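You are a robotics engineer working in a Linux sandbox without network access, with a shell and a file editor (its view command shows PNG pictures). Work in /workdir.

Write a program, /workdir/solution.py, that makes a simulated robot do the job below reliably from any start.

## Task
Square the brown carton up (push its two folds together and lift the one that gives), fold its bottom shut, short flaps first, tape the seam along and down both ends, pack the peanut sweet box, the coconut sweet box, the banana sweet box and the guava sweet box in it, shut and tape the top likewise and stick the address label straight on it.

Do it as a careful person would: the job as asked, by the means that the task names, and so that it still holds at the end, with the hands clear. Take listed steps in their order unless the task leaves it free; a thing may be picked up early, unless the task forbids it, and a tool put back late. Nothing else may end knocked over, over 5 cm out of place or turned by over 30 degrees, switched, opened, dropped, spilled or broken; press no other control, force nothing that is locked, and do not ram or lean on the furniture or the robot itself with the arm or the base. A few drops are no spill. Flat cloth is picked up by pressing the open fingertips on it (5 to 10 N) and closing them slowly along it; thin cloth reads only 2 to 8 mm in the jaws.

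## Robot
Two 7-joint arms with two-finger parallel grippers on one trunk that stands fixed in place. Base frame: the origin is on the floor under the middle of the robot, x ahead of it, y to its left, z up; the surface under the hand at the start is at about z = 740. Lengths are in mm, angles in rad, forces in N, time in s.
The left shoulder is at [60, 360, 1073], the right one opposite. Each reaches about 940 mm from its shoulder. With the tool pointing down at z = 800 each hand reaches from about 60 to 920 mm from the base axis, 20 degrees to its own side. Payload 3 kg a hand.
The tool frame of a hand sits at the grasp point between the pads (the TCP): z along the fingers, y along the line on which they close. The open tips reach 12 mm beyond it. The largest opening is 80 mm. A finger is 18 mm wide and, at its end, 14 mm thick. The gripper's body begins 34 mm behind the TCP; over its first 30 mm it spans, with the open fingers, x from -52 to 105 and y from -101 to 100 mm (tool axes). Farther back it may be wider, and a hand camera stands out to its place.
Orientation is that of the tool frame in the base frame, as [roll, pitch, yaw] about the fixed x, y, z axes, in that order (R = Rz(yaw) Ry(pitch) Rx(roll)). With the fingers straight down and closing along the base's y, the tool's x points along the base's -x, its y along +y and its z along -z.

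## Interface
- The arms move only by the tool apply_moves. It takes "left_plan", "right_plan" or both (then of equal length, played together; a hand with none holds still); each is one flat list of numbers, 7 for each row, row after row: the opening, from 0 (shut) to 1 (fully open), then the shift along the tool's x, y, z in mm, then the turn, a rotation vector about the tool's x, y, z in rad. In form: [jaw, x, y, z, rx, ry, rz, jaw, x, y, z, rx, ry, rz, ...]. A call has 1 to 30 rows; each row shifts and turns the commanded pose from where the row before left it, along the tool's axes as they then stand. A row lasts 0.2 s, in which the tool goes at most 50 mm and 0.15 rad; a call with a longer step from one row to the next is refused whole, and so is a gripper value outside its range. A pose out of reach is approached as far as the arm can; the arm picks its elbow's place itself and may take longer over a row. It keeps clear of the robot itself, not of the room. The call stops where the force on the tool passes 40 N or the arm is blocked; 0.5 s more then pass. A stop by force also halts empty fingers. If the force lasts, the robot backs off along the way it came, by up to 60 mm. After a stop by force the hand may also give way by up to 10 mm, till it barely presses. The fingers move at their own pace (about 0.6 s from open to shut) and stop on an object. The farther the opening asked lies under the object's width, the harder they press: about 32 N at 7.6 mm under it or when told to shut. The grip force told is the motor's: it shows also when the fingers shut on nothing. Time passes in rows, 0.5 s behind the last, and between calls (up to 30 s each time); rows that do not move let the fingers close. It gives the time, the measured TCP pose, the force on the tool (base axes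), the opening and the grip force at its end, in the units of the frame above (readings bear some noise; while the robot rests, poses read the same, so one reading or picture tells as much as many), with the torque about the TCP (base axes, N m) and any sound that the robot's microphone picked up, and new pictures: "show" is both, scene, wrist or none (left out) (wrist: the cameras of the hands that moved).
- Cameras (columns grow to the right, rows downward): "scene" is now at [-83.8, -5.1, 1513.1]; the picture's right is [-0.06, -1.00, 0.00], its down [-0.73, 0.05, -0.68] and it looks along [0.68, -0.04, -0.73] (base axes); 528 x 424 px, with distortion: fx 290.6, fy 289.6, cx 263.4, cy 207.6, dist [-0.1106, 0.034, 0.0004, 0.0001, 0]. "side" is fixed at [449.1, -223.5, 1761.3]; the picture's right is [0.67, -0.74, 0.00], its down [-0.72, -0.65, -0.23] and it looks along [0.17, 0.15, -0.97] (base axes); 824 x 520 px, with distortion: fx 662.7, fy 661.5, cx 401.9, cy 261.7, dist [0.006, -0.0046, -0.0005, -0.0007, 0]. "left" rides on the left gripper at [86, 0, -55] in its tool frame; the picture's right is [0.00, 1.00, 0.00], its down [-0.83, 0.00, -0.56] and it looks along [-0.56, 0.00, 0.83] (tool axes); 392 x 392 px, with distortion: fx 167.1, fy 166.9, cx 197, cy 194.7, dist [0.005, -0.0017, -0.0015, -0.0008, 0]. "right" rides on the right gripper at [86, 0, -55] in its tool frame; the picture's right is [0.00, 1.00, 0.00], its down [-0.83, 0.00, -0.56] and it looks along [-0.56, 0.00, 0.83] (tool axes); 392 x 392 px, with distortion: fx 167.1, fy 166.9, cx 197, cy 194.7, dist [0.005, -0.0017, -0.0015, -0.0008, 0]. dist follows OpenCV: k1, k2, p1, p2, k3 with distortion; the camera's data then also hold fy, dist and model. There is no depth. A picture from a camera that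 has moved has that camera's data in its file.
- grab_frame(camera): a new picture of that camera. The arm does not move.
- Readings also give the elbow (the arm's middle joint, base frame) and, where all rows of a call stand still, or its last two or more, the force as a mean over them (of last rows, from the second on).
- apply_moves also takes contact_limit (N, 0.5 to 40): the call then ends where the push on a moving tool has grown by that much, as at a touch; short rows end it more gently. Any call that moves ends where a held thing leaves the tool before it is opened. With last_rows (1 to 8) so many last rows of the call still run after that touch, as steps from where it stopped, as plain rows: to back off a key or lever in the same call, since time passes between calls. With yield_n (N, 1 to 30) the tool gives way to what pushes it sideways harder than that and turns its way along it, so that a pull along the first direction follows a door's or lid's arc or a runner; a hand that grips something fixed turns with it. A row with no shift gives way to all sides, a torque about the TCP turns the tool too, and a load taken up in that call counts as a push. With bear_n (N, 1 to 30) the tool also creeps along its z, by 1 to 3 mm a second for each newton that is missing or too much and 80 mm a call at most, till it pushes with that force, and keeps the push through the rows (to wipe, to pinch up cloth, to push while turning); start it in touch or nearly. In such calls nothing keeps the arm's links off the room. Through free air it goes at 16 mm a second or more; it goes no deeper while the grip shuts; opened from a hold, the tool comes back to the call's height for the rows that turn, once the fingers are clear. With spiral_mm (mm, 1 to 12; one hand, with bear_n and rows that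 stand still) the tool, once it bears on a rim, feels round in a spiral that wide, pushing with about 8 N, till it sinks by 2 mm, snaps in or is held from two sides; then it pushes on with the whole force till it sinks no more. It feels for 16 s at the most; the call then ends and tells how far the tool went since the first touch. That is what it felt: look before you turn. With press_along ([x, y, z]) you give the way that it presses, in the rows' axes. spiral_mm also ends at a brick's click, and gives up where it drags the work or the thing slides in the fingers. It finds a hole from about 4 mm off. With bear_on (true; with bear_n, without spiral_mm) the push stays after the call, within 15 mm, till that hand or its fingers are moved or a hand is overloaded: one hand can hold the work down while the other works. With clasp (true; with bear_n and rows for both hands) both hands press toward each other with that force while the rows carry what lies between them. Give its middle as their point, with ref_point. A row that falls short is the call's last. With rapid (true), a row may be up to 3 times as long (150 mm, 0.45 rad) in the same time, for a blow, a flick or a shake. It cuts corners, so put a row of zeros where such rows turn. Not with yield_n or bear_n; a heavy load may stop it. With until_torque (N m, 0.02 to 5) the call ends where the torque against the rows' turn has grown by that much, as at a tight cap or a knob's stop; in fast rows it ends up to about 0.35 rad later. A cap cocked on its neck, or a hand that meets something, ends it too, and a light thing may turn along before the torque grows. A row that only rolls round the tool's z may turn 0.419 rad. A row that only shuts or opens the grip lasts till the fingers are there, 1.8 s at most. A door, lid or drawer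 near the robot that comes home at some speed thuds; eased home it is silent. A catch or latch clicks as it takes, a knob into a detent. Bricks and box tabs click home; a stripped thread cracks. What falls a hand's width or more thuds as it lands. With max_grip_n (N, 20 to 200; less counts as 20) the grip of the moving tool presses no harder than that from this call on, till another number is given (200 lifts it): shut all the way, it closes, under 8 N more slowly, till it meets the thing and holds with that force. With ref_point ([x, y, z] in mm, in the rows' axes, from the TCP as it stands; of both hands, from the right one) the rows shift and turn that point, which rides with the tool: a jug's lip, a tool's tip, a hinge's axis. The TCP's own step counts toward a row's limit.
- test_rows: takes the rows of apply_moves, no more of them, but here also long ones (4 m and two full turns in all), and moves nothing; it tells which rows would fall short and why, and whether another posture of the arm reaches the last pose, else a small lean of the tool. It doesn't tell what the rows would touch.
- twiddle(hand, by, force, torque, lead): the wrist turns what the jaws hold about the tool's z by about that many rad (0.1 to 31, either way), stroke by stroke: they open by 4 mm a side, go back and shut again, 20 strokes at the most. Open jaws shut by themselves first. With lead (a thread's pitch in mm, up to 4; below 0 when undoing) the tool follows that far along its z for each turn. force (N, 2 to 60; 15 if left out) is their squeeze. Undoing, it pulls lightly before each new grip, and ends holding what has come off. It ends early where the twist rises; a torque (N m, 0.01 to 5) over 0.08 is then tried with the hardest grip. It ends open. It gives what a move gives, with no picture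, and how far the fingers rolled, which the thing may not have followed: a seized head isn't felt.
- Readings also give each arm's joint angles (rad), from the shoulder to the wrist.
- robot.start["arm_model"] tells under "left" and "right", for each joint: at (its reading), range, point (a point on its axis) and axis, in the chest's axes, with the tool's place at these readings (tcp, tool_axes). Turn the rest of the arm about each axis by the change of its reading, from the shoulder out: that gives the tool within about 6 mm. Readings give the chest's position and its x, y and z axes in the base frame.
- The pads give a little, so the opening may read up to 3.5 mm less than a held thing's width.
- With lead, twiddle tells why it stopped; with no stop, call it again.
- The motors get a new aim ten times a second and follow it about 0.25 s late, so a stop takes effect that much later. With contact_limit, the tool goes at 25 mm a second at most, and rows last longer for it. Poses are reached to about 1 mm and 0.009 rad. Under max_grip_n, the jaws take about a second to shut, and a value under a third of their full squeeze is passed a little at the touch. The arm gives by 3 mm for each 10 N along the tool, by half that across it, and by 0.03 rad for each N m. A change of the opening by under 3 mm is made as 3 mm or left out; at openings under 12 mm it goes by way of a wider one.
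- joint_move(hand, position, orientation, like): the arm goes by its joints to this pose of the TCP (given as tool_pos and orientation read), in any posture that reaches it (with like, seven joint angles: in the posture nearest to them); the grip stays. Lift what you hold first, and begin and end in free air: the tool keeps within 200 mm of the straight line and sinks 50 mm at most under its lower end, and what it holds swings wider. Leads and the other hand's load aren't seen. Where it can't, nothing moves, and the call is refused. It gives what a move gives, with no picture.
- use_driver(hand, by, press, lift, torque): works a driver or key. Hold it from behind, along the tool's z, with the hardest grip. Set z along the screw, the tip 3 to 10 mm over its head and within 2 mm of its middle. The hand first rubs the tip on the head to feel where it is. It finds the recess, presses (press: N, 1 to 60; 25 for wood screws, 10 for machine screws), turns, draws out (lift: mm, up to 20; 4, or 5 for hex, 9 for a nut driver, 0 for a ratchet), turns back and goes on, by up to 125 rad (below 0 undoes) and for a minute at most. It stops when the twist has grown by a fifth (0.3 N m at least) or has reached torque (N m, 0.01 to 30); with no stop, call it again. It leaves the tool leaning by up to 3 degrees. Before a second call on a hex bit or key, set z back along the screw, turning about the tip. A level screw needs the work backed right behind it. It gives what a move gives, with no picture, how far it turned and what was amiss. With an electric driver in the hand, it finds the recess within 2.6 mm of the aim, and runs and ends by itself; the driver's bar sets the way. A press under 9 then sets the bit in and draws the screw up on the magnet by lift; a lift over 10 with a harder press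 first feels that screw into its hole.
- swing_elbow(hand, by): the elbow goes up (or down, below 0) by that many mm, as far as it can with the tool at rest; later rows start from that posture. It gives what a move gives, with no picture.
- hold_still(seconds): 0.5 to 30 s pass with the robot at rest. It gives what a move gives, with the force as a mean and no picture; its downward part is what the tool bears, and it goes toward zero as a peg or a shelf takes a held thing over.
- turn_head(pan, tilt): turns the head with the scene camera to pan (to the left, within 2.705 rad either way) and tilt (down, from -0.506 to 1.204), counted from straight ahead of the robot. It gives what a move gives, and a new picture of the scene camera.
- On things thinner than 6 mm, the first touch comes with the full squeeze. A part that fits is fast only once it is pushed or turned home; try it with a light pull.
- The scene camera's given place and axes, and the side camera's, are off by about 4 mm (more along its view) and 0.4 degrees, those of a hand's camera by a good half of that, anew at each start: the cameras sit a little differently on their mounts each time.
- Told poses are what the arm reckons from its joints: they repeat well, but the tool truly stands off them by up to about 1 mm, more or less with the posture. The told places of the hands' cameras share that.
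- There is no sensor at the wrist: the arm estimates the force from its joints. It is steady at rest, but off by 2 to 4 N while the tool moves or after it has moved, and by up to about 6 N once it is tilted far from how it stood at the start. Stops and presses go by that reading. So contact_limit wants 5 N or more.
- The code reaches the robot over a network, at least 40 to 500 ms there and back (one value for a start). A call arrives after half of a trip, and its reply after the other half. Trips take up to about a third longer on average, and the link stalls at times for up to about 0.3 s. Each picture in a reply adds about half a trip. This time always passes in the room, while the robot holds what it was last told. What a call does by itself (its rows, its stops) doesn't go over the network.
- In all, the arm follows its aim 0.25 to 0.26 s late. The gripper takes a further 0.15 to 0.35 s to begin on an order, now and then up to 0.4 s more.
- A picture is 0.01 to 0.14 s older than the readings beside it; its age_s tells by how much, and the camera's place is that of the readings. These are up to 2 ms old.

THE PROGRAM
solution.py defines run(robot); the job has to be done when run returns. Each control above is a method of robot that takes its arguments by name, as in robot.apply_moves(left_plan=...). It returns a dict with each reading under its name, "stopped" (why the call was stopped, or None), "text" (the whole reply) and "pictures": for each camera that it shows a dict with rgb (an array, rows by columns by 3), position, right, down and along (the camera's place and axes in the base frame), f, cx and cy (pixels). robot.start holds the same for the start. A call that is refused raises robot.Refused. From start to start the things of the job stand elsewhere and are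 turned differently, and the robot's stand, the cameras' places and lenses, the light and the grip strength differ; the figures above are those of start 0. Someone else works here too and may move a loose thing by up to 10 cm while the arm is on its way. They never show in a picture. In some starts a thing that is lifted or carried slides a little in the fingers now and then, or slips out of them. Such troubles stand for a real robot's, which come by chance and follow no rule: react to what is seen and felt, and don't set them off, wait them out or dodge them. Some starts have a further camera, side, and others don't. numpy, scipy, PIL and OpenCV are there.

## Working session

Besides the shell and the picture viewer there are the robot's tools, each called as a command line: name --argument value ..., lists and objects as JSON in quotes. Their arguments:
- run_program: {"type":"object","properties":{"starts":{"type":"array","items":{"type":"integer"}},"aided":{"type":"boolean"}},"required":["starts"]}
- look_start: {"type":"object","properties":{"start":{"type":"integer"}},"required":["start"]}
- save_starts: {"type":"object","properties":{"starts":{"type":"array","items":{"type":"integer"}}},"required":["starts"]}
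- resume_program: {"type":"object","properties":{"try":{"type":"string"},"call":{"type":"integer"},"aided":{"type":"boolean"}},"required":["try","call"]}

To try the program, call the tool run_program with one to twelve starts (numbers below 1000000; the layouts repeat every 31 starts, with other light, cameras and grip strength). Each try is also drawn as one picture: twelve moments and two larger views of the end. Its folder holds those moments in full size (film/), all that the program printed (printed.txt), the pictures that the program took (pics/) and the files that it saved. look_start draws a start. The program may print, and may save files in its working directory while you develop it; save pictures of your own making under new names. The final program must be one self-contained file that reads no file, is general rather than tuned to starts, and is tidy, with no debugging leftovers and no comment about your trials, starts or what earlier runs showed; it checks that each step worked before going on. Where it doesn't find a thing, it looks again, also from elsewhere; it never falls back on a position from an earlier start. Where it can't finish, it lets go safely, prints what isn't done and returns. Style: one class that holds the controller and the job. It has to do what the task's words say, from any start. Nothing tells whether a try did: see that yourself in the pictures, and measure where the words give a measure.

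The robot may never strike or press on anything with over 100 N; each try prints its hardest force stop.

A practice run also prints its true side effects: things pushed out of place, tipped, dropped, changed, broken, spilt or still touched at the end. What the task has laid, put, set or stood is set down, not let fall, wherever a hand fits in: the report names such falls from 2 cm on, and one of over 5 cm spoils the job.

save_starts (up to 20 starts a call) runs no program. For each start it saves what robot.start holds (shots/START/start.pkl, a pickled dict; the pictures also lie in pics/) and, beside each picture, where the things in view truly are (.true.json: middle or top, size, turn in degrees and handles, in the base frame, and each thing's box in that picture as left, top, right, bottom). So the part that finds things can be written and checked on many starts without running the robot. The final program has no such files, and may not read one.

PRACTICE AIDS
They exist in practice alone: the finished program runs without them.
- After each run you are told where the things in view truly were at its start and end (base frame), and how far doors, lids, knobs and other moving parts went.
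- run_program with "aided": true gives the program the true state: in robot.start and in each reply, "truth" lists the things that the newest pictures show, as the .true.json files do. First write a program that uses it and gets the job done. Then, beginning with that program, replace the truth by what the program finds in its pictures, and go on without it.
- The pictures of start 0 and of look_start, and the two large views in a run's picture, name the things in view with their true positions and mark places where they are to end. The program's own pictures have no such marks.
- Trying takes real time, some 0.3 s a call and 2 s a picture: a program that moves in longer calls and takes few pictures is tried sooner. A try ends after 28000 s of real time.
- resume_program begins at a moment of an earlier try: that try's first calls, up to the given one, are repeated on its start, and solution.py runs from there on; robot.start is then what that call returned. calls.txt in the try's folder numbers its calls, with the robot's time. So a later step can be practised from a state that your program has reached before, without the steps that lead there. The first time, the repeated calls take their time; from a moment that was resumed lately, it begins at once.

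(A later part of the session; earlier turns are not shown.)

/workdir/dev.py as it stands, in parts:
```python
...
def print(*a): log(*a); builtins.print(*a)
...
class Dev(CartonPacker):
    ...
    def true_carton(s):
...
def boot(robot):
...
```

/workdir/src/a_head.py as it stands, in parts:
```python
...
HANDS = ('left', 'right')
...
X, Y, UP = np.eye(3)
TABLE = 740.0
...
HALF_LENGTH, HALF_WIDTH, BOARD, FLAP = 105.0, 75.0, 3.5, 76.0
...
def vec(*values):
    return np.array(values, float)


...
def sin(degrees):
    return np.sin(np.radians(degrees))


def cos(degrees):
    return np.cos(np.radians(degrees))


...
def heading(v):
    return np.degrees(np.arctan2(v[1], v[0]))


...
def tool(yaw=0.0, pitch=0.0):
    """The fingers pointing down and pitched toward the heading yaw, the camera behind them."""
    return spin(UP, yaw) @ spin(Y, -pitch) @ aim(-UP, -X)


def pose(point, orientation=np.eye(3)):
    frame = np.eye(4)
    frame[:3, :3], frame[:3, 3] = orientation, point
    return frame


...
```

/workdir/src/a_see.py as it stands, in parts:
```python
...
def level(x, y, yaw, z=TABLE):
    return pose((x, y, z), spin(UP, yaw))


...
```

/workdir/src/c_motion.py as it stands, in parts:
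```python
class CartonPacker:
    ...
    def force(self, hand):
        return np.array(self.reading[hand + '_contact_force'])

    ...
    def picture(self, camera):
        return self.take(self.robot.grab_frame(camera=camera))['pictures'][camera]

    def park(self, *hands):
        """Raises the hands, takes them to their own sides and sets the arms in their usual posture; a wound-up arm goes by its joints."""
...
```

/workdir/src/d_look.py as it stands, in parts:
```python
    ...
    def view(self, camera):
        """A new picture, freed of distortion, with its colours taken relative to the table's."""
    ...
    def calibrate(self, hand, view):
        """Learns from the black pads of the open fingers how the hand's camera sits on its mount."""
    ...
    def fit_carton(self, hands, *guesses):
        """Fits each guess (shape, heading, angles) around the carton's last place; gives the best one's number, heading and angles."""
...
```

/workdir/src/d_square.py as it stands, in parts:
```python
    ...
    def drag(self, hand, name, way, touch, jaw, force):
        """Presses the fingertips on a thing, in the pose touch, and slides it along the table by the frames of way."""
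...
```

```bash
cd /workdir && cat src/d_look.py; cat dev.py aid.py exp/full.py
```

```text
    # ---------------------------------------------------------------- seeing

    def view(self, camera):
        """A new picture, freed of distortion, with its colours taken relative to the table's."""
        picture = self.picture(camera)
        lens = vec((picture['f'], 0, picture['cx'] - 0.5), (0, picture['fy'], picture['cy'] - 0.5), (0, 0, 1))
        axes, position = vec(picture['right'], picture['down'], picture['along']), vec(*picture['position'])
        if camera in HANDS:
            position += self.measured(camera)[:3, :3] @ self.mount(camera)
        view = SimpleNamespace(matrix=lens @ np.column_stack([axes, -axes @ position]), position=position, focal=picture['f'])
        image = cv2.undistort(np.float32(picture['rgb']) + 4, lens, vec(*picture.get('dist', [0] * 5)))
        view.seen = cv2.erode(np.uint8(image.min(2) > 3.9), np.ones((3, 3), np.uint8))
        self.hide_arms(view)
        logs = np.log(np.maximum(image, 4))
        logs = logs - self.table_colour(camera, view, logs)
        red, blue = logs[..., 0] - logs[..., 1], logs[..., 2] - logs[..., 1]
        view.hue, view.strength = np.degrees(np.arctan2(blue, red)), np.hypot(red, blue)
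        view.light = logs.max(2)
        return view

    def calibrate(self, hand, view):
        """Learns from the black pads of the open fingers how the hand's camera sits on its mount."""
        frame, view = self.measured(hand), SimpleNamespace(**vars(view))
        pads = [corners((17, 8.5, 19), (1.5, side * (self.gap(hand) / 2 + 3.8), -0.7)) for side in (-1, 1)]
        view.seen = np.ones_like(view.seen)
        view.seen[int(project(view, place(frame, (9, 0, -9)))[0][1]):] = 0
        error, match = fit([view], ['black'], lambda *by: [place(frame, pad - by) for pad in pads], [(0, 0, 0)], (2, 2, 2), 15)
        if match > 0.2 and np.abs(error).max() < 11:
            self.mounts[hand].append(self.mount(hand) + error)

    def mount(self, hand):
        return np.median(self.mounts[hand] or [(0, 0, 0)], 0)

    def hide_arms(self, view):
        for hand in HANDS:
            frame, elbow = self.measured(hand), vec(*self.reading[hand + '_elbow'])
            body = place(frame, self.hand_points)
            arm = np.vstack([np.linspace(place(frame, (0, 0, -230)), elbow, 14), np.linspace(elbow, shoulder(hand), 8)])
            groups = ((body[np.linalg.norm(body - view.position, axis=1) > 50], 9), (arm, 80),
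                      (place(frame, finger_points(self.gap(hand) / 80)), 7))
            for points, radius in groups:
                for pixel, depth in zip(*project(view, points)):
                    if depth > 2 * radius:
                        cv2.circle(view.seen, np.int32(pixel).tolist(), int(view.focal * radius / depth + 1), 0, -1)

    def blank(self, views, names):
        """Leaves out of the views what the named things cover."""
        for view, name in product(views, names & set(self.things)):
            frame, size = self.things[name]
            pixels, depths = project(view, place(frame, corners(size)))
            if depths.min() > 100:
                cv2.fillConvexPoly(view.seen, cv2.convexHull(np.int32(pixels)), 0)

    def table_colour(self, camera, view, logs):
        """The logarithm of the table's colour in this picture."""
        xs, ys = np.arange(self.edge + 20, self.edge + 450, 8), np.arange(-700, 300, 8.0)
        samples = np.stack([from_above(view, image, xs, ys, TABLE).ravel() for image in (*logs.transpose(2, 0, 1), 1)], 1)
        samples = samples[samples[:, 3] > 0.999, :3]
        coolest = samples[np.argsort(samples[:, 0] - samples[:, 2])[:len(samples) * 2 // 5]]
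        table = self.greys[camera] if camera in self.greys else np.median(coolest, 0)
        for reach in (0.2, 0.12, 0.08):
            tint = samples - table
            near = np.ptp(tint, axis=1) < reach
            if near.sum() > 100:
                table = np.median(samples[near], 0)
        self.greys[camera] = table
        return np.float32(table)

    def find_surroundings(self, view):
        """Finds the table's front and left edges and the foot of the poster."""
        def step(profile):
            return np.argmax(np.convolve(profile, [1] * 10 + [-1] * 10, 'valid')) + 10

        table = colour(view, 'table')
        xs, ys = np.arange(160, 680, 4.0), np.arange(-300, 300, 8.0)
        self.edge = xs[step(from_above(view, table, xs, ys, TABLE - 25).mean(1))]
        xs, ys = self.edge + np.arange(40, 400, 8.0), np.arange(720, 200, -4.0)
        self.left_edge = ys[step(from_above(view, table, xs, ys, TABLE).mean(0))]
        xs, ys = self.edge + np.arange(400, 640, 4.0), np.arange(-500, -120, 8.0)
        pale = np.percentile(from_above(view, np.maximum(view.light, 0) * (view.strength < 0.2), xs, ys, TABLE), 80, axis=1)
        self.back = xs[np.argmax(pale > pale.max() / 2)]
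        self.things['poster'] = (pose((self.back - 20, -220, TABLE), spin(Y, 24)) @ pose((40, 0, 150)), (80, 800, 310))

    def brightest(self, views, name, z, size, near):
        """The place on the table, or within 140 mm of the point near, with the most of a thing's colour."""
        xs, ys = np.arange(self.edge, self.back + {'label': -70, 'gun': 120}.get(name, 0), 5.0), np.arange(-850, 560, 5.0)

        def share(view, shade):
            return cv2.GaussianBlur(from_above(view, colour(view, shade), xs, ys, z), None, size / 15, borderType=cv2.BORDER_CONSTANT)

        if name == 'label':
            heat = np.max([np.minimum(share(view, 'white'), share(view, 'dark')) for view in views], 0)
        else:
            heat = np.max([share(view, name) for view in views], 0)
        if near is not None:
            heat *= np.hypot(xs[:, None] - near[0], ys - near[1]) < 140
        row, column = np.unravel_index(heat.argmax(), heat.shape)
        return vec(xs[row], ys[column])

    @staticmethod
    def looks(name):
        """A lying thing's colours, its shape as a function of its place and heading, and the height of its frame."""
        if name in SWEETS:
            z = TABLE + SWEETS[name][2] / 2
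            return [name, BANDS[name]], box_shape(SWEETS[name], z), z
        return {'label': (['white'], box_shape((*LABEL, 0), TABLE + FEEDER[2]), TABLE + FEEDER[2]),
                'gun': (['gun'], gun_shape, GUN_HEIGHT), 'flat': (['card'], box_shape(FLAT, TABLE + 5), TABLE)}[name]

    def recognise(self, name, views, near=None):
        """Looks for a thing that lies on the table; notes its place and tells whether it was there."""
        colours, shape, z = self.looks(name)
        shade, rise, size, yaws = {'label': (name, 0, 100, (-30, 0, 30)), 'gun': (name, 15, 120, range(0, 360, 15)),
                                   'flat': ('card', 0, 300, range(0, 180, 15))}.get(name, (name, 10, 70, range(0, 180, 30)))
        astray = name == 'gun' and 'carton' in self.things
        if astray:
            self.blank(views, {'carton', *SWEETS})
        spot = self.brightest(views, shade, z + rise, size, near)
        middles = [(35, 12, 0), (-45, -15, 0), (-85, -17, 0)] if name == 'gun' else [(0, 0, 0)]
        starts = [(*(spot + size / 9 * vec(*aside) - (spin(UP, yaw) @ middle)[:2]), yaw)
                  for yaw in yaws for middle in middles for aside in product((0, -1, 1), repeat=2)]
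        if name in self.places:
            starts.append(numbers_of(self.places[name]))
        (x, y, yaw), match = fit(views, colours, shape, starts, (8, 8, 8))
        frame = level(x, y, wrap(yaw, 180) if name == 'label' else yaw, z)
        match *= max(in_sight(view, shape(x, y, yaw)) for view in views) > 0.7
        if astray and match < 0.75:
            match, frame = max((match, frame), *[self.fit_on_edge(views, rest, starts) for rest in GUN_ON_EDGE], key=first)
        if match < 0.45 or (name == 'label' and x > self.back - 50):
            return False
        if name == 'flat':
            frame = max((frame, level(x, y, yaw + 180)), key=lambda turned: self.slot_depth(views, turned))
        self.note_place(name, frame)
        return True

    def fit_on_edge(self, views, rest, starts):
        """How well the gun, resting on an edge, matches the views, and its frame."""
        found, match = fit(views, ['gun', 'tape'], lambda *numbers: gun_body(on_edge(rest, *numbers)), starts, (8, 8, 8))
        frame = on_edge(rest, *found)
        return match * min(1, 0.2 + max(in_sight(view, gun_body(frame)) for view in views)), frame

    def note_place(self, name, frame):
        self.places[name] = frame
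        self.things.update(parts_of(name, frame))

    def forget(self, name):
        """Takes a thing that is being worked on off the list of those to keep clear of."""
        for part in names_of(name):
            self.things.pop(part, None)

    @staticmethod
    def slot_depth(views, flat):
        """How dark the flat carton is where the slots beside its upper short panel should be."""
        slots = vec(*[[(x, side * y, 11) for side in (-1, 1) for y in range(60, 120, 4)] for x in range(-40, -19, 2)])
        pixels = [np.float32(project(view, place(flat, slots))[0]) for view in views]
        return -sum(cv2.remap(view.light, at, None, cv2.INTER_LINEAR).mean(1).min() for view, at in zip(views, pixels))

    def look_at(self, hand, point, distance=340):
        """A view of point from above."""
        yaw = np.clip(heading(point - shoulder(hand)), -45, 45)
        poses = [look_pose(point, yaw, lean, distance) for lean in (12, 20, 28, 36, 44)]
        goal = max(poses, key=lambda frame: min(slack(hand, frame), 25))
        self.move(**{hand: self.way_to(hand, shift(goal, max(0, 1020 - goal[2, 3]) * UP), 1.0)})
        view = self.view(hand)
        self.calibrate(hand, view)
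        return view

    def overviews(self):
        """Yields views of the whole table: first from the head, then from the hands."""
        self.move(**{hand: self.way_to(hand, pose((380, 560 * SIDE[hand], 1100), tool())) for hand in HANDS})
        for pan, tilt in ((-0.15, 0.8), (0.2, 0.9), (-0.5, 0.9)):
            self.take(self.robot.turn_head(pan=pan, tilt=tilt))
            yield self.view('scene')
        for hand, y in (('left', 300), ('left', 0), ('right', -550), ('right', -250)):
            for ahead in (100, 300):
                view = self.look_at(hand, vec(self.edge + ahead, y, TABLE), 420)
                self.park(hand)
                yield view

    def search(self, names):
        missing = list(names)
        for view in self.overviews():
            missing = [name for name in missing if not self.recognise(name, [view])]
            if not missing:
                return
        raise Trouble('not found: ' + ', '.join(missing))

    def find(self, name):
        """Looks closely at a thing on the table, and at the boxes around it, and gives its frame."""
        hand = 'right' if name in ('flat', 'gun') else 'left'
        for _ in range(4):
            before = self.places[name][:3, 3]
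            view = self.look_at(hand, before, 400 if name == 'flat' else 340)
            for other in self.loose:
                if other != name and in_sight(view, [place(self.places[other], corners(SWEETS[other]))]) == 1:
                    self.recognise(other, [view], self.places[other][:3, 3])
            if not self.recognise(name, [view], before):
                self.search([name])
            elif np.linalg.norm(self.places[name][:3, 3] - before) < 60:
                return self.places[name]
        raise Trouble(f'the {name} cannot be seen clearly')

    def confirm(self, name, *hands, play=10):
        """Makes sure, with the hands that hover over a thing and have it in plain sight, that it still lies where it was last seen."""
        (colours, shape, _), frame = self.looks(name), self.places[name]
        views = [view for view in map(self.view, hands) if self.room(np.linspace(view.position, frame[:3, 3], 30), names_of(name)) > 10]
        before = numbers_of(frame)
        still = agreement(views, [evidence(view, colours) for view in views], shape(*before))
        now, match = fit(views, colours, shape, [before], (5, 5, 3))
        if still < -0.2 or (np.abs(now - before).max() > play and still < match - 0.15):
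            raise Trouble(f'the {name} has been moved')

    def survey(self):
        """Finds everything, first from afar and then from close by, and plans where to work."""
        self.find_surroundings(next(self.overviews()))
        self.find_surroundings(self.view('scene'))
        self.search(['flat', 'gun', 'label', *SWEETS])
        self.gun_home = self.find('gun')
        self.find('flat')
        self.park('right')
        for name in (*SWEETS, 'label'):
            self.find(name)
        self.choose_spots()

    def carton_views(self, hands):
        """Views of the carton from its sides, with the other things blanked out."""
        middle = vec(*self.centre[:2], 840)
        for hand in hands:
            if abs(self.reading[hand + '_joint angles'][2]) > 0.25:
                self.park(hand)
        self.move(**{hand: self.way_to(hand, look_pose(middle, -70 * SIDE[hand], 46, 430), height=1050) for hand in hands})
        views = [self.view(hand) for hand in hands]
        self.blank(views, {'roll', 'gun', 'peanut'})
        return views

    def fit_carton(self, hands, *guesses):
        """Fits each guess (shape, heading, angles) around the carton's last place; gives the best one's number, heading and angles."""
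        for _ in range(3):
            views, (x, y) = self.carton_views(hands), self.centre[:2]
            fits = [fit(views, ['card'], shape, [(x + a, y + b, yaw, *angles) for a, b in product((0, -70, 70), repeat=2)],
                        (6, 6, 3, *[10] * len(angles))) for shape, yaw, angles in guesses]
            best = int(np.argmax([match for _, match in fits]))
            found, match = fits[best]
            self.centre = vec(*found[:2], self.centre[2])
            if match > 0.6 and np.hypot(*(found[:2] - (x, y))) < 60:
                return best, found[2], found[3:]
        raise Trouble('the carton does not stand as it should')

    def find_carton(self, *hands):
        """Finds the standing carton and gives the angles of its upper flaps."""
        _, yaw, angles = self.fit_carton(hands or HANDS, (carton_shape(self.centre[2]), heading(self.along), self.flaps))
        self.along = spin(UP, yaw) @ X
        return np.minimum(angles, 90)

    def carton_parts(self):
        return parts_of('carton', level(*self.centre[:2], heading(self.along)))

    def check_carton(self, flaps):
        """Makes sure that the carton has kept its place and that its upper flaps stand at about these angles."""
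        before, self.flaps = self.centre, flaps
        angles = self.find_carton()
        if np.linalg.norm(self.centre - before) > 25:
            raise Trouble('the carton has slid away')
        if (np.abs(angles - flaps) > 60).any():
            raise Trouble('the flaps do not stand as they should')

import pickle, os, base64, sys, builtins
np.set_printoptions(suppress=True, precision=1, linewidth=220)
CK = None
LAST = {}
NOW = SimpleNamespace(s=None, step='', brief=[], fit=None)
def log(*a, **k):
    with open('out.txt', 'a') as f: builtins.print(*a, **k, file=f)
def print(*a): log(*a); builtins.print(*a)
def where(skip=('move', 'nudge', 'grip', 'both', 'roll', '_move', '__init__', '_fit', '<listcomp>', 'fold')):
    f = sys._getframe(1); out = []
    while f and len(out) < 2:
        if f.f_code.co_name not in skip: out.append(f'{f.f_code.co_name}:{f.f_lineno}')
        f = f.f_back
    return '<'.join(out)
class Trouble(Exception):
    def __init__(e, text):
        super().__init__(text); s = NOW.s
        short = text.replace('; the commanded pose is now the measured one', '').replace('(the readings are from after the stop)', '').replace('\n', ' ')
        log('TROUBLE', s.robot.n, where(), short)
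        for h in HANDS: log('   ', h, s.measured(h)[:3, 3], s.reading[h + '_joint angles'])
        NOW.brief.append(f'[{NOW.step} #{s.robot.n} {where().split("<")[0]} {short[:75]}]')
        s.checkpoint(f'trouble{len(NOW.brief)}')
class Count:
    def __init__(s, r, n): s._r, s.n, s.start, s.Refused = r, n, r.start, r.Refused
    def __getattr__(s, k):
        f = getattr(s._r, k)
        def g(**kw):
            s.n += 1
            try: return f(**kw)
            except s.Refused as e:
                log('REFUSED', k, e); NOW.brief.append(f'[{NOW.step} refused {k} {str(e)[:60]}]'); raise
        return g
_plain_fit = fit
def _fit(views, names, shape, starts, steps, margin=35):
    found, match = _plain_fit(views, names, shape, starts, steps, margin); NOW.fit = found, match
    w = where()
    if w.startswith('confirm'): log(f'  #{NOW.s.robot.n} {w} {names[0]} {found - starts[0]} {match:.2f}')
    elif not w.startswith(('calibrate', 'recognise')): log(f'  #{NOW.s.robot.n} {w} {names[0]} {found} {match:.2f}')
    return found, match
fit = _fit
class Dev(CartonPacker):
    truth = {}
    def carton_views(s, hands):
        s.truth = {}
        return super().carton_views(hands)
    def move(s, left=None, right=None, **k):
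        n = len(s.all_heard)
        try: super().move(left, right, **k)
        finally:
            hs = [h for h, w in zip(HANDS, (left, right)) if w is not None]
            with open('moves.txt', 'a') as f:
                f.write(f"{s.robot.n} t={s.reading['t']:.0f} {where()} " + ' '.join(f"{h[0]}{np.int32(s.measured(h)[:3, 3])} F{s.force(h)} g{s.gap(h)}" for h in hs) + ' ' + ' '.join(s.all_heard[n:]) + '\n')
    all_heard = []
    def take(s, o):
        t = o.get('truth')
        if o.get('heard'): s.all_heard += [w.strip() for w in str(o['heard']).split(',')]
        if t:
            s.truth = dict(s.truth)
            for k in (t['things'] if isinstance(t, dict) else t):
                s.truth[k['name']] = k; n = k['name']
                if 'centre' in k and (n.endswith('box') or n in ('red tape gun', 'label feeder', 'brown carton')):
                    c = np.array(k['centre']); old = LAST.setdefault(n, (c, 0)); LAST[n] = (c, o.get('t'))
                    if np.linalg.norm(c - old[0]) > 12 and c[2] < 800: log(f"  MOVED {n} {old[0]}@{old[1]} -> {c}@{o.get('t')} yaw {k['yaw']} tilt {k.get('tilt')}")
        with open('log.txt', 'a') as f:
            f.write(f"{s.robot.n} t={o.get('t')} " + ' | '.join(f"{h[0]} {o.get(h + '_tool_pos')} F{o.get(h + '_contact_force')} g{o.get(h + '_finger_gap')} q{o.get(h + '_joint angles')}" for h in HANDS) + f" {o.get('heard') or ''} {o.get('stopped') or ''}\n")
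        return super().take(o)
    def true_carton(s):
        t = {n[13:]: v for n, v in s.truth.items() if n.startswith('brown carton')}
        w = [v['now'] if 'back' not in n else 180 - v['now'] for n, v in t.items() if n.endswith('wall')]
        th = np.mean(w) if w else 90; e = vec(cos(th), 0, sin(th)); n = vec(-sin(th), 0, cos(th))
        mid = {'front': vec(0, 0, -1.75), 'back': 150 * e + vec(0, 0, 1.75), 'left': vec(-105, 0, 0) + 75 * e + 1.75 * n, 'right': vec(105, 0, 0) + 75 * e - 1.75 * n}
        A = []; B = []
        for k, v in t.items():
            p = k.split()
            if k == '': A.append(mid['front']); B.append(v['centre'])
            elif p[-1] == 'wall': A.append(mid[p[0]]); B.append(v['centre'])
            elif p[-1] == 'flap': A.append(mid[p[0]] + vec(0, (51 if p[0] in ('front', 'back') else 47) * (1 if p[1] == 'top' else -1), 0)); B.append(v['pivot'])
        if len(A) < 3: return None, th, ''
        A = np.array(A) - 75 * e; B = np.array(B, float)
        R = Rotation.align_vectors(B - B.mean(0), A - A.mean(0))[0].as_matrix(); c = B.mean(0) - R @ A.mean(0)
        sh = lambda n: ''.join(w[0] if w not in ('back', 'bottom') else {'back': 'k', 'bottom': 'B'}[w] for w in n.split()[:2])
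        return pose(c, np.c_[R[:, 0], -R[:, 2], R[:, 1]]), th, ' '.join(f"{sh(n)}={v['now']:.0f}" for n, v in sorted(t.items()) if n.endswith('flap'))
    def fit_carton(s, *a):
        r = super().fit_carton(*a)
        K, th, fl = s.true_carton() if s.truth else (None, 0, '')
        if K is not None: log(f'      err {s.centre - K[:3, 3]} {wrap(r[1] - heading(K[:3, 0]), 180):.1f} th={th:.0f} {fl}')
        return r
    def recognise(s, name, views, *a):
        ok = super().recognise(name, views, *a)
        t = s.truth.get({'gun': 'red tape gun', 'label': 'address label'}.get(name, name + ' sweet box')); f = s.places.get(name, np.eye(4))
        log(f'  #{s.robot.n} see', name, ok, '%.2f' % NOW.fit[1], f[:2, 3], '%.1f' % heading(f[:3, 0]), 'err %s %.1f' % (f[:2, 3] - t['centre'][:2], wrap(heading(f[:3, 0]) - t['yaw'], 90)) if t else '')
        return ok
    def choose_spots(s):
        super().choose_spots(); log('spots', s.flat_spot[:2, 3], vec(*s.spot), 'edge', s.edge, s.in_the_way(s.reserved))
    def gun_note(s, tag):
        s.truth = {}; s.picture('right'); t = s.truth.get('red tape gun')
        if not t: return
        G = np.linalg.inv(s.measured('right') @ np.linalg.inv(s.in_gun)); c, h = place(G, t['centre']), place(G, t['handles'][0])
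        log(f'  #{s.robot.n} gun', tag, 'in_gun', s.in_gun[:3, 3], 'centre', c, 'handle', h, 'droop %.1f' % np.degrees(np.arctan2(h[2] - c[2], c[0] - h[0])), s.reading['right_grip_force'])
    def take_gun(s):
        super().take_gun()
        if AIDED: s.gun_note('up')
    def run_tape(s):
        n = len(s.all_heard); ok = super().run_tape(); log('  tape', ok, ''.join(w[0] for w in s.all_heard[n:]))
        if AIDED: s.gun_note('after')
        return ok
    def lies_inside(s, *a):
        s.truth = {}; ok = super().lies_inside(*a)
        if s.truth: log('   ', [(n[:3], np.round(np.array(t['centre']) - s.centre * [1, 1, 0]).tolist(), t['yaw'], t.get('tilt')) for n, t in s.truth.items() if 'sweet' in n and np.linalg.norm(np.array(t['centre']) - s.centre) < 150])
        return ok
    def checkpoint(s, name):
        d = {k: v for k, v in s.__dict__.items() if k not in ('robot', 'reading', 'ck', 'truth', 'put_down', 'all_heard')}
        s.ck[name] = pickle.loads(pickle.dumps((s.robot.n, d)))
        pickle.dump(s.ck, open('ck.pkl', 'wb'))
    def named_steps(s):
        names = [getattr(f, '__name__', None) or (f.args[0] if f.func.__name__ == 'pack' else f.func.__name__) for _, f in s.steps()]
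        return [(n + '2' * (n in names[:i]), f) for i, (n, (_, f)) in enumerate(zip(names, s.steps()))]
    def play(s, steps):
        for name, step in steps:
            NOW.step = name; s.checkpoint(name)
            log('STEP', name, 'call', s.robot.n, 't', round(s.reading['t']))
            if s.persist(step):
                if name.startswith('return_gun'): NOW.brief.append('GUN NOT BACK'); continue
                return print(*NOW.brief[-7:], 'FAILED', name)
        s.checkpoint('end'); print(*NOW.brief[-7:], 'DONE')
def boot(robot):
    global AIDED
    n, d = pickle.loads(base64.b64decode(CK)) if CK else (0, {})
    s = Dev(Count(robot, n)); s.__dict__.update(d); s.ck = {}; NOW.s = s; AIDED = 'truth' in robot.start
    for h in HANDS:
        if offset(s.target[h], s.measured(h))[0] > 12: s.target[h] = s.measured(h)
    if d and 'back' not in d: s.back = min(d['things']['poster'][0][0, 3] - 72.5, s.edge + 520)
    return s

def run(robot):
    s = boot(robot); todo = s.named_steps(); names = [n for n, _ in todo]
    if RESUME_TROUBLE():
        s.retreat()
        if s.flaps: s.find_carton()
    s.play(todo[names.index(FROM) if FROM else 0:names.index(UNTIL) + 1 if UNTIL else None])
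def RESUME_TROUBLE(): return CKNAME.startswith('trouble')
```

```bash
cd /workdir && cat > exp/resq.py <<'EOF'

def run(robot):
    s = boot(robot); s.robot.n = 249; s.edge = 250; s.jaw = {h: 1.0 for h in HANDS}
    s.centre = vec(574.5, -153, TABLE + 78.5); yaw = -92
    s.park(*HANDS)
    for h in HANDS: s.calibrate(h, s.view(h))
    def note(tag):
        s.truth = {}
        for c in ('scene', 'left', 'right'): s.picture(c)
        K, th, fl = s.true_carton(); print(tag, None if K is None else (K[:3, 3], round(heading(K[:3, 0]), 1), round(K[2, 2], 3)), round(th, 1), s.force('right'))
    def shear(yaw, angle, goal):
        tube = level(*s.centre[:2], yaw, TABLE + 2 * BOARD)
        way = [tube @ pose(HALF_WIDTH * vec(2 * cos(a) - cos(angle), 0, 2 * sin(a))) for a in np.linspace(angle, goal, 4)]
        s.drag('right', 'tube', way, pose(way[0][:3, 3] + 12 * UP, tool()), 1.0, 8)
    for goal in (95, 70, 100, 110, 90, 85, 80, 90):
        _, yaw, (angle,) = s.fit_carton(HANDS, (tube_shape, yaw, [85]))
        note(f'fit {s.centre} {yaw:.1f} {angle:.1f} -> goal {goal}')
        s.park(*HANDS)
        shear(yaw, angle, goal)
        note('   after')
    _, yaw, (angle,) = s.fit_carton(HANDS, (tube_shape, yaw, [85]))
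    note(f'fit {s.centre} {yaw:.1f} {angle:.1f}')
EOF
./mk exp/resq.py && ls runs | tail -8 && sed -n 245,252p runs/115_start334/calls.txt | cut -c1-150
```

```text
115_start340
115_start341
115_start345
116_start334
117_start334
118_start334
119_start334
120_start334
245 355.0 s apply_moves
246 355.3 s test_rows
247 358.6 s apply_moves
248 358.8 s grab_frame
249 359.2 s grab_frame
250 360.0 s test_rows
251 360.3 s test_rows
252 363.4 s apply_moves
```

resume_program --try "115_start334" --call 249 --aided true

```text
start 334: the program ran to its end; ended at 607 s after 260 calls; force stops 0; side effects: none; picture: runs/121_start334/film.png
truly, at the start (base frame, mm): peanut sweet box middle [352.0, 32.0, 759.0], turned -167.0 degrees; brown carton inside top [426.0, -219.0, 818.0], turned 20.0 degrees; coconut sweet box middle [306.0, 219.0, 757.0], turned -173.0 degrees; banana sweet box middle [416.0, 143.0, 755.0], turned 15.0 degrees; guava sweet box middle [424.0, 241.0, 758.0], turned -140.0 degrees; address label middle [624.0, 111.0, 815.0], turned -83.0 degrees; label feeder middle [657.0, 115.0, 777.0], turned -83.0 degrees; brown carton back bottom flap middle [582.0, -209.0, 751.0], turned to 0.0 degrees (shut 90.0, open 0.0); brown carton back wall middle [551.0, -125.0, 751.0], turned to 178.0 degrees (shut 90.0, open 0.0); leaflet middle [851.0, -180.0, 873.0], turned -90.0 degrees; brown carton front bottom flap middle [441.0, -260.0, 742.0], turned to 0.0 degrees (shut 90.0, open 0.0); brown carton left bottom flap middle [411.0, -267.0, 748.0], turned to 0.0 degrees (shut 90.0, open 0.0); red tape gun middle [485.0, -483.0, 769.0], turned 24.0 degrees; brown carton right top flap middle [550.0, -35.0, 744.0], turned to -0.0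 degrees (shut 90.0, open 0.0); brown carton back top flap middle [521.0, -42.0, 751.0], turned to 0.0 degrees (shut 90.0, open 0.0); brown carton left wall middle [382.0, -187.0, 748.0], turned to 2.0 degrees (shut 90.0, open 0.0)
truly, at the end (base frame, mm): brown carton middle [575.0, -126.0, 742.0], turned -92.0 degrees; peanut sweet box middle [338.0, 325.0, 759.0], turned -179.0 degrees; coconut sweet box middle [306.0, 219.0, 757.0], turned -173.0 degrees; banana sweet box middle [538.0, 275.0, 755.0], turned -45.0 degrees; guava sweet box middle [424.0, 241.0, 758.0], turned -140.0 degrees; address label middle [624.0, 111.0, 815.0], turned -83.0 degrees; brown carton back bottom flap middle [487.0, -118.0, 895.0], turned to 0.6 degrees (shut 90.0, open 0.0); brown carton back wall middle [576.0, -122.0, 895.0], turned to 88.3 degrees (shut 90.0, open 0.0); brown carton left bottom flap middle [495.0, -14.0, 819.0], turned to 0.0 degrees (shut 90.0, open 0.0); brown carton left wall middle [580.0, -17.0, 819.0], turned to 91.7 degrees (shut 90.0, open 0.0); brown carton right bottom flap middle [486.0, -227.0, 819.0], turned to -0.0 degrees (shut 90.0, open 0.0); brown carton back top flap middle [664.0, -125.0, 895.0], turned to 0.0 degrees (shut 90.0, open 0.0); brown carton right wall middle [571.0, -231.0, 819.0], turned to 91.7 degrees (shut 90.0, open 0.0); brown carton left top flap middle [665.0, -21.0, 819.0], turned to -0.0 degrees (shut 90.0, open 0.0); brown carton right top flap middle [656.0, -234.0, 819.0], turned to 0.0 degrees (shut 90.0, open 0.0); red tape gun middle [485.0, -483.0, 769.0], turned 24.0 degrees
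truly, parts that move: brown carton back bottom flap turns from 90 (shut) to 0 (open) degrees: 0 at the start, 0 to 0.6 on the way, 0.6 at the end; brown carton back wall turns from 90 (shut) to 0 (open) degrees: 178 at the start, 70.9 to 178 on the way, 88.3 at the end; brown carton front bottom flap turns from 90 (shut) to 0 (open) degrees: 0 at the start, 0 to 0.8 on the way, 0.8 at the end; brown carton left bottom flap turns from 90 (shut) to 0 (open) degrees: 0 at the start, 0 to 0 on the way, 0 at the end; brown carton right top flap turns from 90 (shut) to 0 (open) degrees: -0 at the start, -0 to -0 on the way, 0 at the end; brown carton back top flap turns from 90 (shut) to 0 (open) degrees: 0 at the start, 0 to 0 on the way, 0 at the end; brown carton left wall turns from 90 (shut) to 0 (open) degrees: 2 at the start, 2 to 109.1 on the way, 91.7 at the end; brown carton right bottom flap turns from 90 (shut) to 0 (open) degrees: -0 at the start, -0 to -0 on the way, -0 at the end
fit [ 575.9 -156.8  818.5] -92.0 75.6 -> goal 95 (array([ 574.5, -153.3,  817.3]), np.float64(-92.2), np.float64(-0.001)) 78.5 [-1.8 -1.  -0.8]
   after (array([ 575.2, -134.6,  818.8]), np.float64(-92.4), np.float64(-0.0)) 92.5 [ 0.9  0.4 -1.5]
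fit [ 577.9 -130.3  818.5] -91.7 96.8 -> goal 70 (array([ 575.2, -134.6,  818.8]), np.float64(-92.4), np.float64(-0.0)) 92.5 [ 0.4 -0.7  0.6]
   after (array([ 573.8, -166. ,  813.3]), np.float64(-92.4), np.float64(-0.0)) 68.1 [-0.3  0.8 -2.6]
fit [ 574.9 -168.6  818.5] -92.5 65.6 -> goal 100 (array([ 573.8, -166. ,  813.3]), np.float64(-92.4), np.float64(-0.0)) 68.1 [-2.2  0.3 -0.6]
   after (array([ 573.6, -154.7,  814. ]), np.float64(-92.4), np.float64(0.0)) 69.3 [-1.   1.1  0.2]
fit [ 575.  -158.6  818.5] -92.6 67.3 -> goal 110 (array([ 573.6, -154.7,  814. ]), np.float64(-92.4), np.float64(-0.0)) 69.3 [-1.2  0.4  0.7]
   after (array([ 575.4, -123.1,  818.8]), np.float64(-92.3), np.float64(0.002)) 92.5 [-0.1  0.2 -1.3]
fit [ 577.5 -119.8  818.5] -91.9 95.6 -> goal 90 (array([ 575.3, -123.1,  818.8]), np.float64(-92.3), np.float64(0.0)) 92.5 [0.  0.5 0.9]
   after (array([ 575.1, -130.3,  818.6]), np.float64(-92.3), np.float64(0.0)) 87.0 [-0.1  0.5 -1.4]
fit [ 576.5 -131.1  818.5] -92.2 85.1 -> goal 85 (array([ 575. , -130.3,  818.6]), np.float64(-92.3), np.float64(-0.001)) 87.0 [-0.8  0.4 -1.6]
   after (array([ 575.1, -130.3,  818.6]), np.float64(-92.3), np.float64(0.0)) 87.0 [-2.  -0.4 -0.1]
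fit [ 576.8 -132.5  818.5] -91.5 86.0 -> goal 80 (array([ 575. , -130.3,  818.6]), np.float64(-92.3), np.float64(-0.001)) 87.0 [-1.1 -2.   0.5]
   after (array([ 574.9, -138.1,  817.8]), np.float64(-92.2), np.float64(0.001)) 80.9 [ 0.4  0.6 -2.4]
fit [ 576.2 -141.6  818.5] -91.9 79.4 -> goal 90 (array([ 574.8, -138.1,  817.7]), np.float64(-92.2), np.float64(-0.001)) 80.9 [-0.1 -0.9 -1.4]
   after (array([ 575.5, -124. ,  818.8]), np.float64(-92.4), np.float64(-0.0)) 91.7 [-0.5  1.6 -1. ]
fit [ 577.8 -120.4  818.5] -91.7 95.5 (array([ 575.5, -124. ,  818.8]), np.float64(-92.4), np.float64(-0.002)) 91.7 [-1.4  0.2  0.6]
```

```bash
cd /workdir; ls runs | cut -d_ -f1 | sort -n | uniq -c | tail -16 | tr '\n' ' '; for d in runs/111_* runs/114_*; do echo $d $(tail -c 400 $d/printed.txt | cut -c1-420); done
```

```text
      1 105       1 106       1 107       1 108      12 109       1 110      12 111       1 113      12 114      12 115       1 116       1 117       1 118       1 119       1 120       1 121 runs/111_start200 DONE
runs/111_start201 [tape #341 run_tape:1363 stopped in row 13 (right hand): the held thing left the tool] [tape #423 search:764 not found: gun] [tape #503 topple_gun:1249 there is no room to lay the tape gun down] [tape #534 topple_gun:1249 there is no room to lay the tape gun down] [tape #577 topple_gun:1249 there is no room to lay the tape gun down] FAILED tape
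runs/111_start202 nd would fall short: row 4, 6, 8 (row 4: the arm is st] [lay_label #844 take_label:1617 out of reach: left hand would fall short: row 3, 5, 7 (row 3: the arm is st] [lay_label #874 take_label:1617 out of reach: left hand would fall short: row 4, 6, 8 (row 4: the arm is st] [lay_label #904 take_label:1617 out of reach: left hand would fall short: row 4, 6, 8 (row 4: the arm is st] FAILED lay_label
runs/111_start203 DONE
runs/111_start204 [square_up #47 take_sweet:1493 stopped in row 9 (left hand): the force on the tool passed its limit at 40 ] [square_up #84 take_sweet:1499 stopped in row 8 (left hand): the held thing left the tool] [square_up #187 set_down:1504 stopped in row 7 (left hand): the held thing left the tool] DONE
runs/111_start205 imit at 40 ] [guava #629 bear:529 stopped in row 3 (left hand): the force on the tool passed its limit at 40 ] [guava #631 bear:535 stopped in row 3 (left hand): the force on the tool passed its limit at 40 ] [guava #674 bear:529 stopped in row 1 (left hand): the force on the tool passed its limit at 40 ] [guava #716 take_sweet:1499 stopped in row 6 (left hand): the held thing left the tool] DONE
runs/111_start206 [tape #309 run_tape:1363 stopped in row 5 (right hand): the held thing left the tool] DONE
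runs/111_start207 [guava #545 put_sweet:1548 stopped in row 14 (left hand): the held thing left the tool] DONE
runs/111_start208 DONE
runs/111_start209 DONE
runs/111_start216 [square_up #86 take_sweet:1491 out of reach: left hand would fall short: row 13, 14, 15, 16, 17 (row 13: j] DONE
runs/111_start217 DONE
runs/114_start311 [guava #565 put_sweet:1566 stopped in row 7 (left hand): the held thing left the tool] DONE
runs/114_start312 DONE
runs/114_start313 [square_up #73 take_sweet:1517 stopped in row 6 (left hand): the held thing left the tool] [square_up #111 take_sweet:1517 stopped in row 6 (left hand): the held thing left the tool] [tape #421 tape:1426 the tape does not come off the gun] DONE
runs/114_start314 [peanut #441 pack:1595 the peanut sweet box is not seen in the carton] [peanut #479 drag:912 the left hand would meet the carton] [peanut #508 drag:912 the left hand would meet the carton] [peanut #537 drag:912 the left hand would meet the carton] [peanut #566 drag:912 the left hand would meet the carton] FAILED peanut
runs/114_start315 [guava #483 confirm:792 the guava has been moved] DONE
runs/114_start316 [square_up #66 confirm:792 the coconut has been moved] [tape #357 take_gun:1329 the tape gun has slid in the fingers] DONE
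runs/114_start317 [tape2 #657 put_gun_down:1359 stopped in row 18 (right hand): the held thing left the tool] DONE
runs/114_start318 [guava #547 confirm:792 the guava has been moved] DONE
runs/114_start319 DONE
runs/114_start320 [peanut #379 confirm:792 the peanut has been moved] DONE
runs/114_start325 DONE
runs/114_start326 [coconut #448 put_sweet:1566 stopped in row 17 (left hand): the held thing left the tool] [tape2 #758 tape:1423 the tape gun has slid in the fingers] DONE
```

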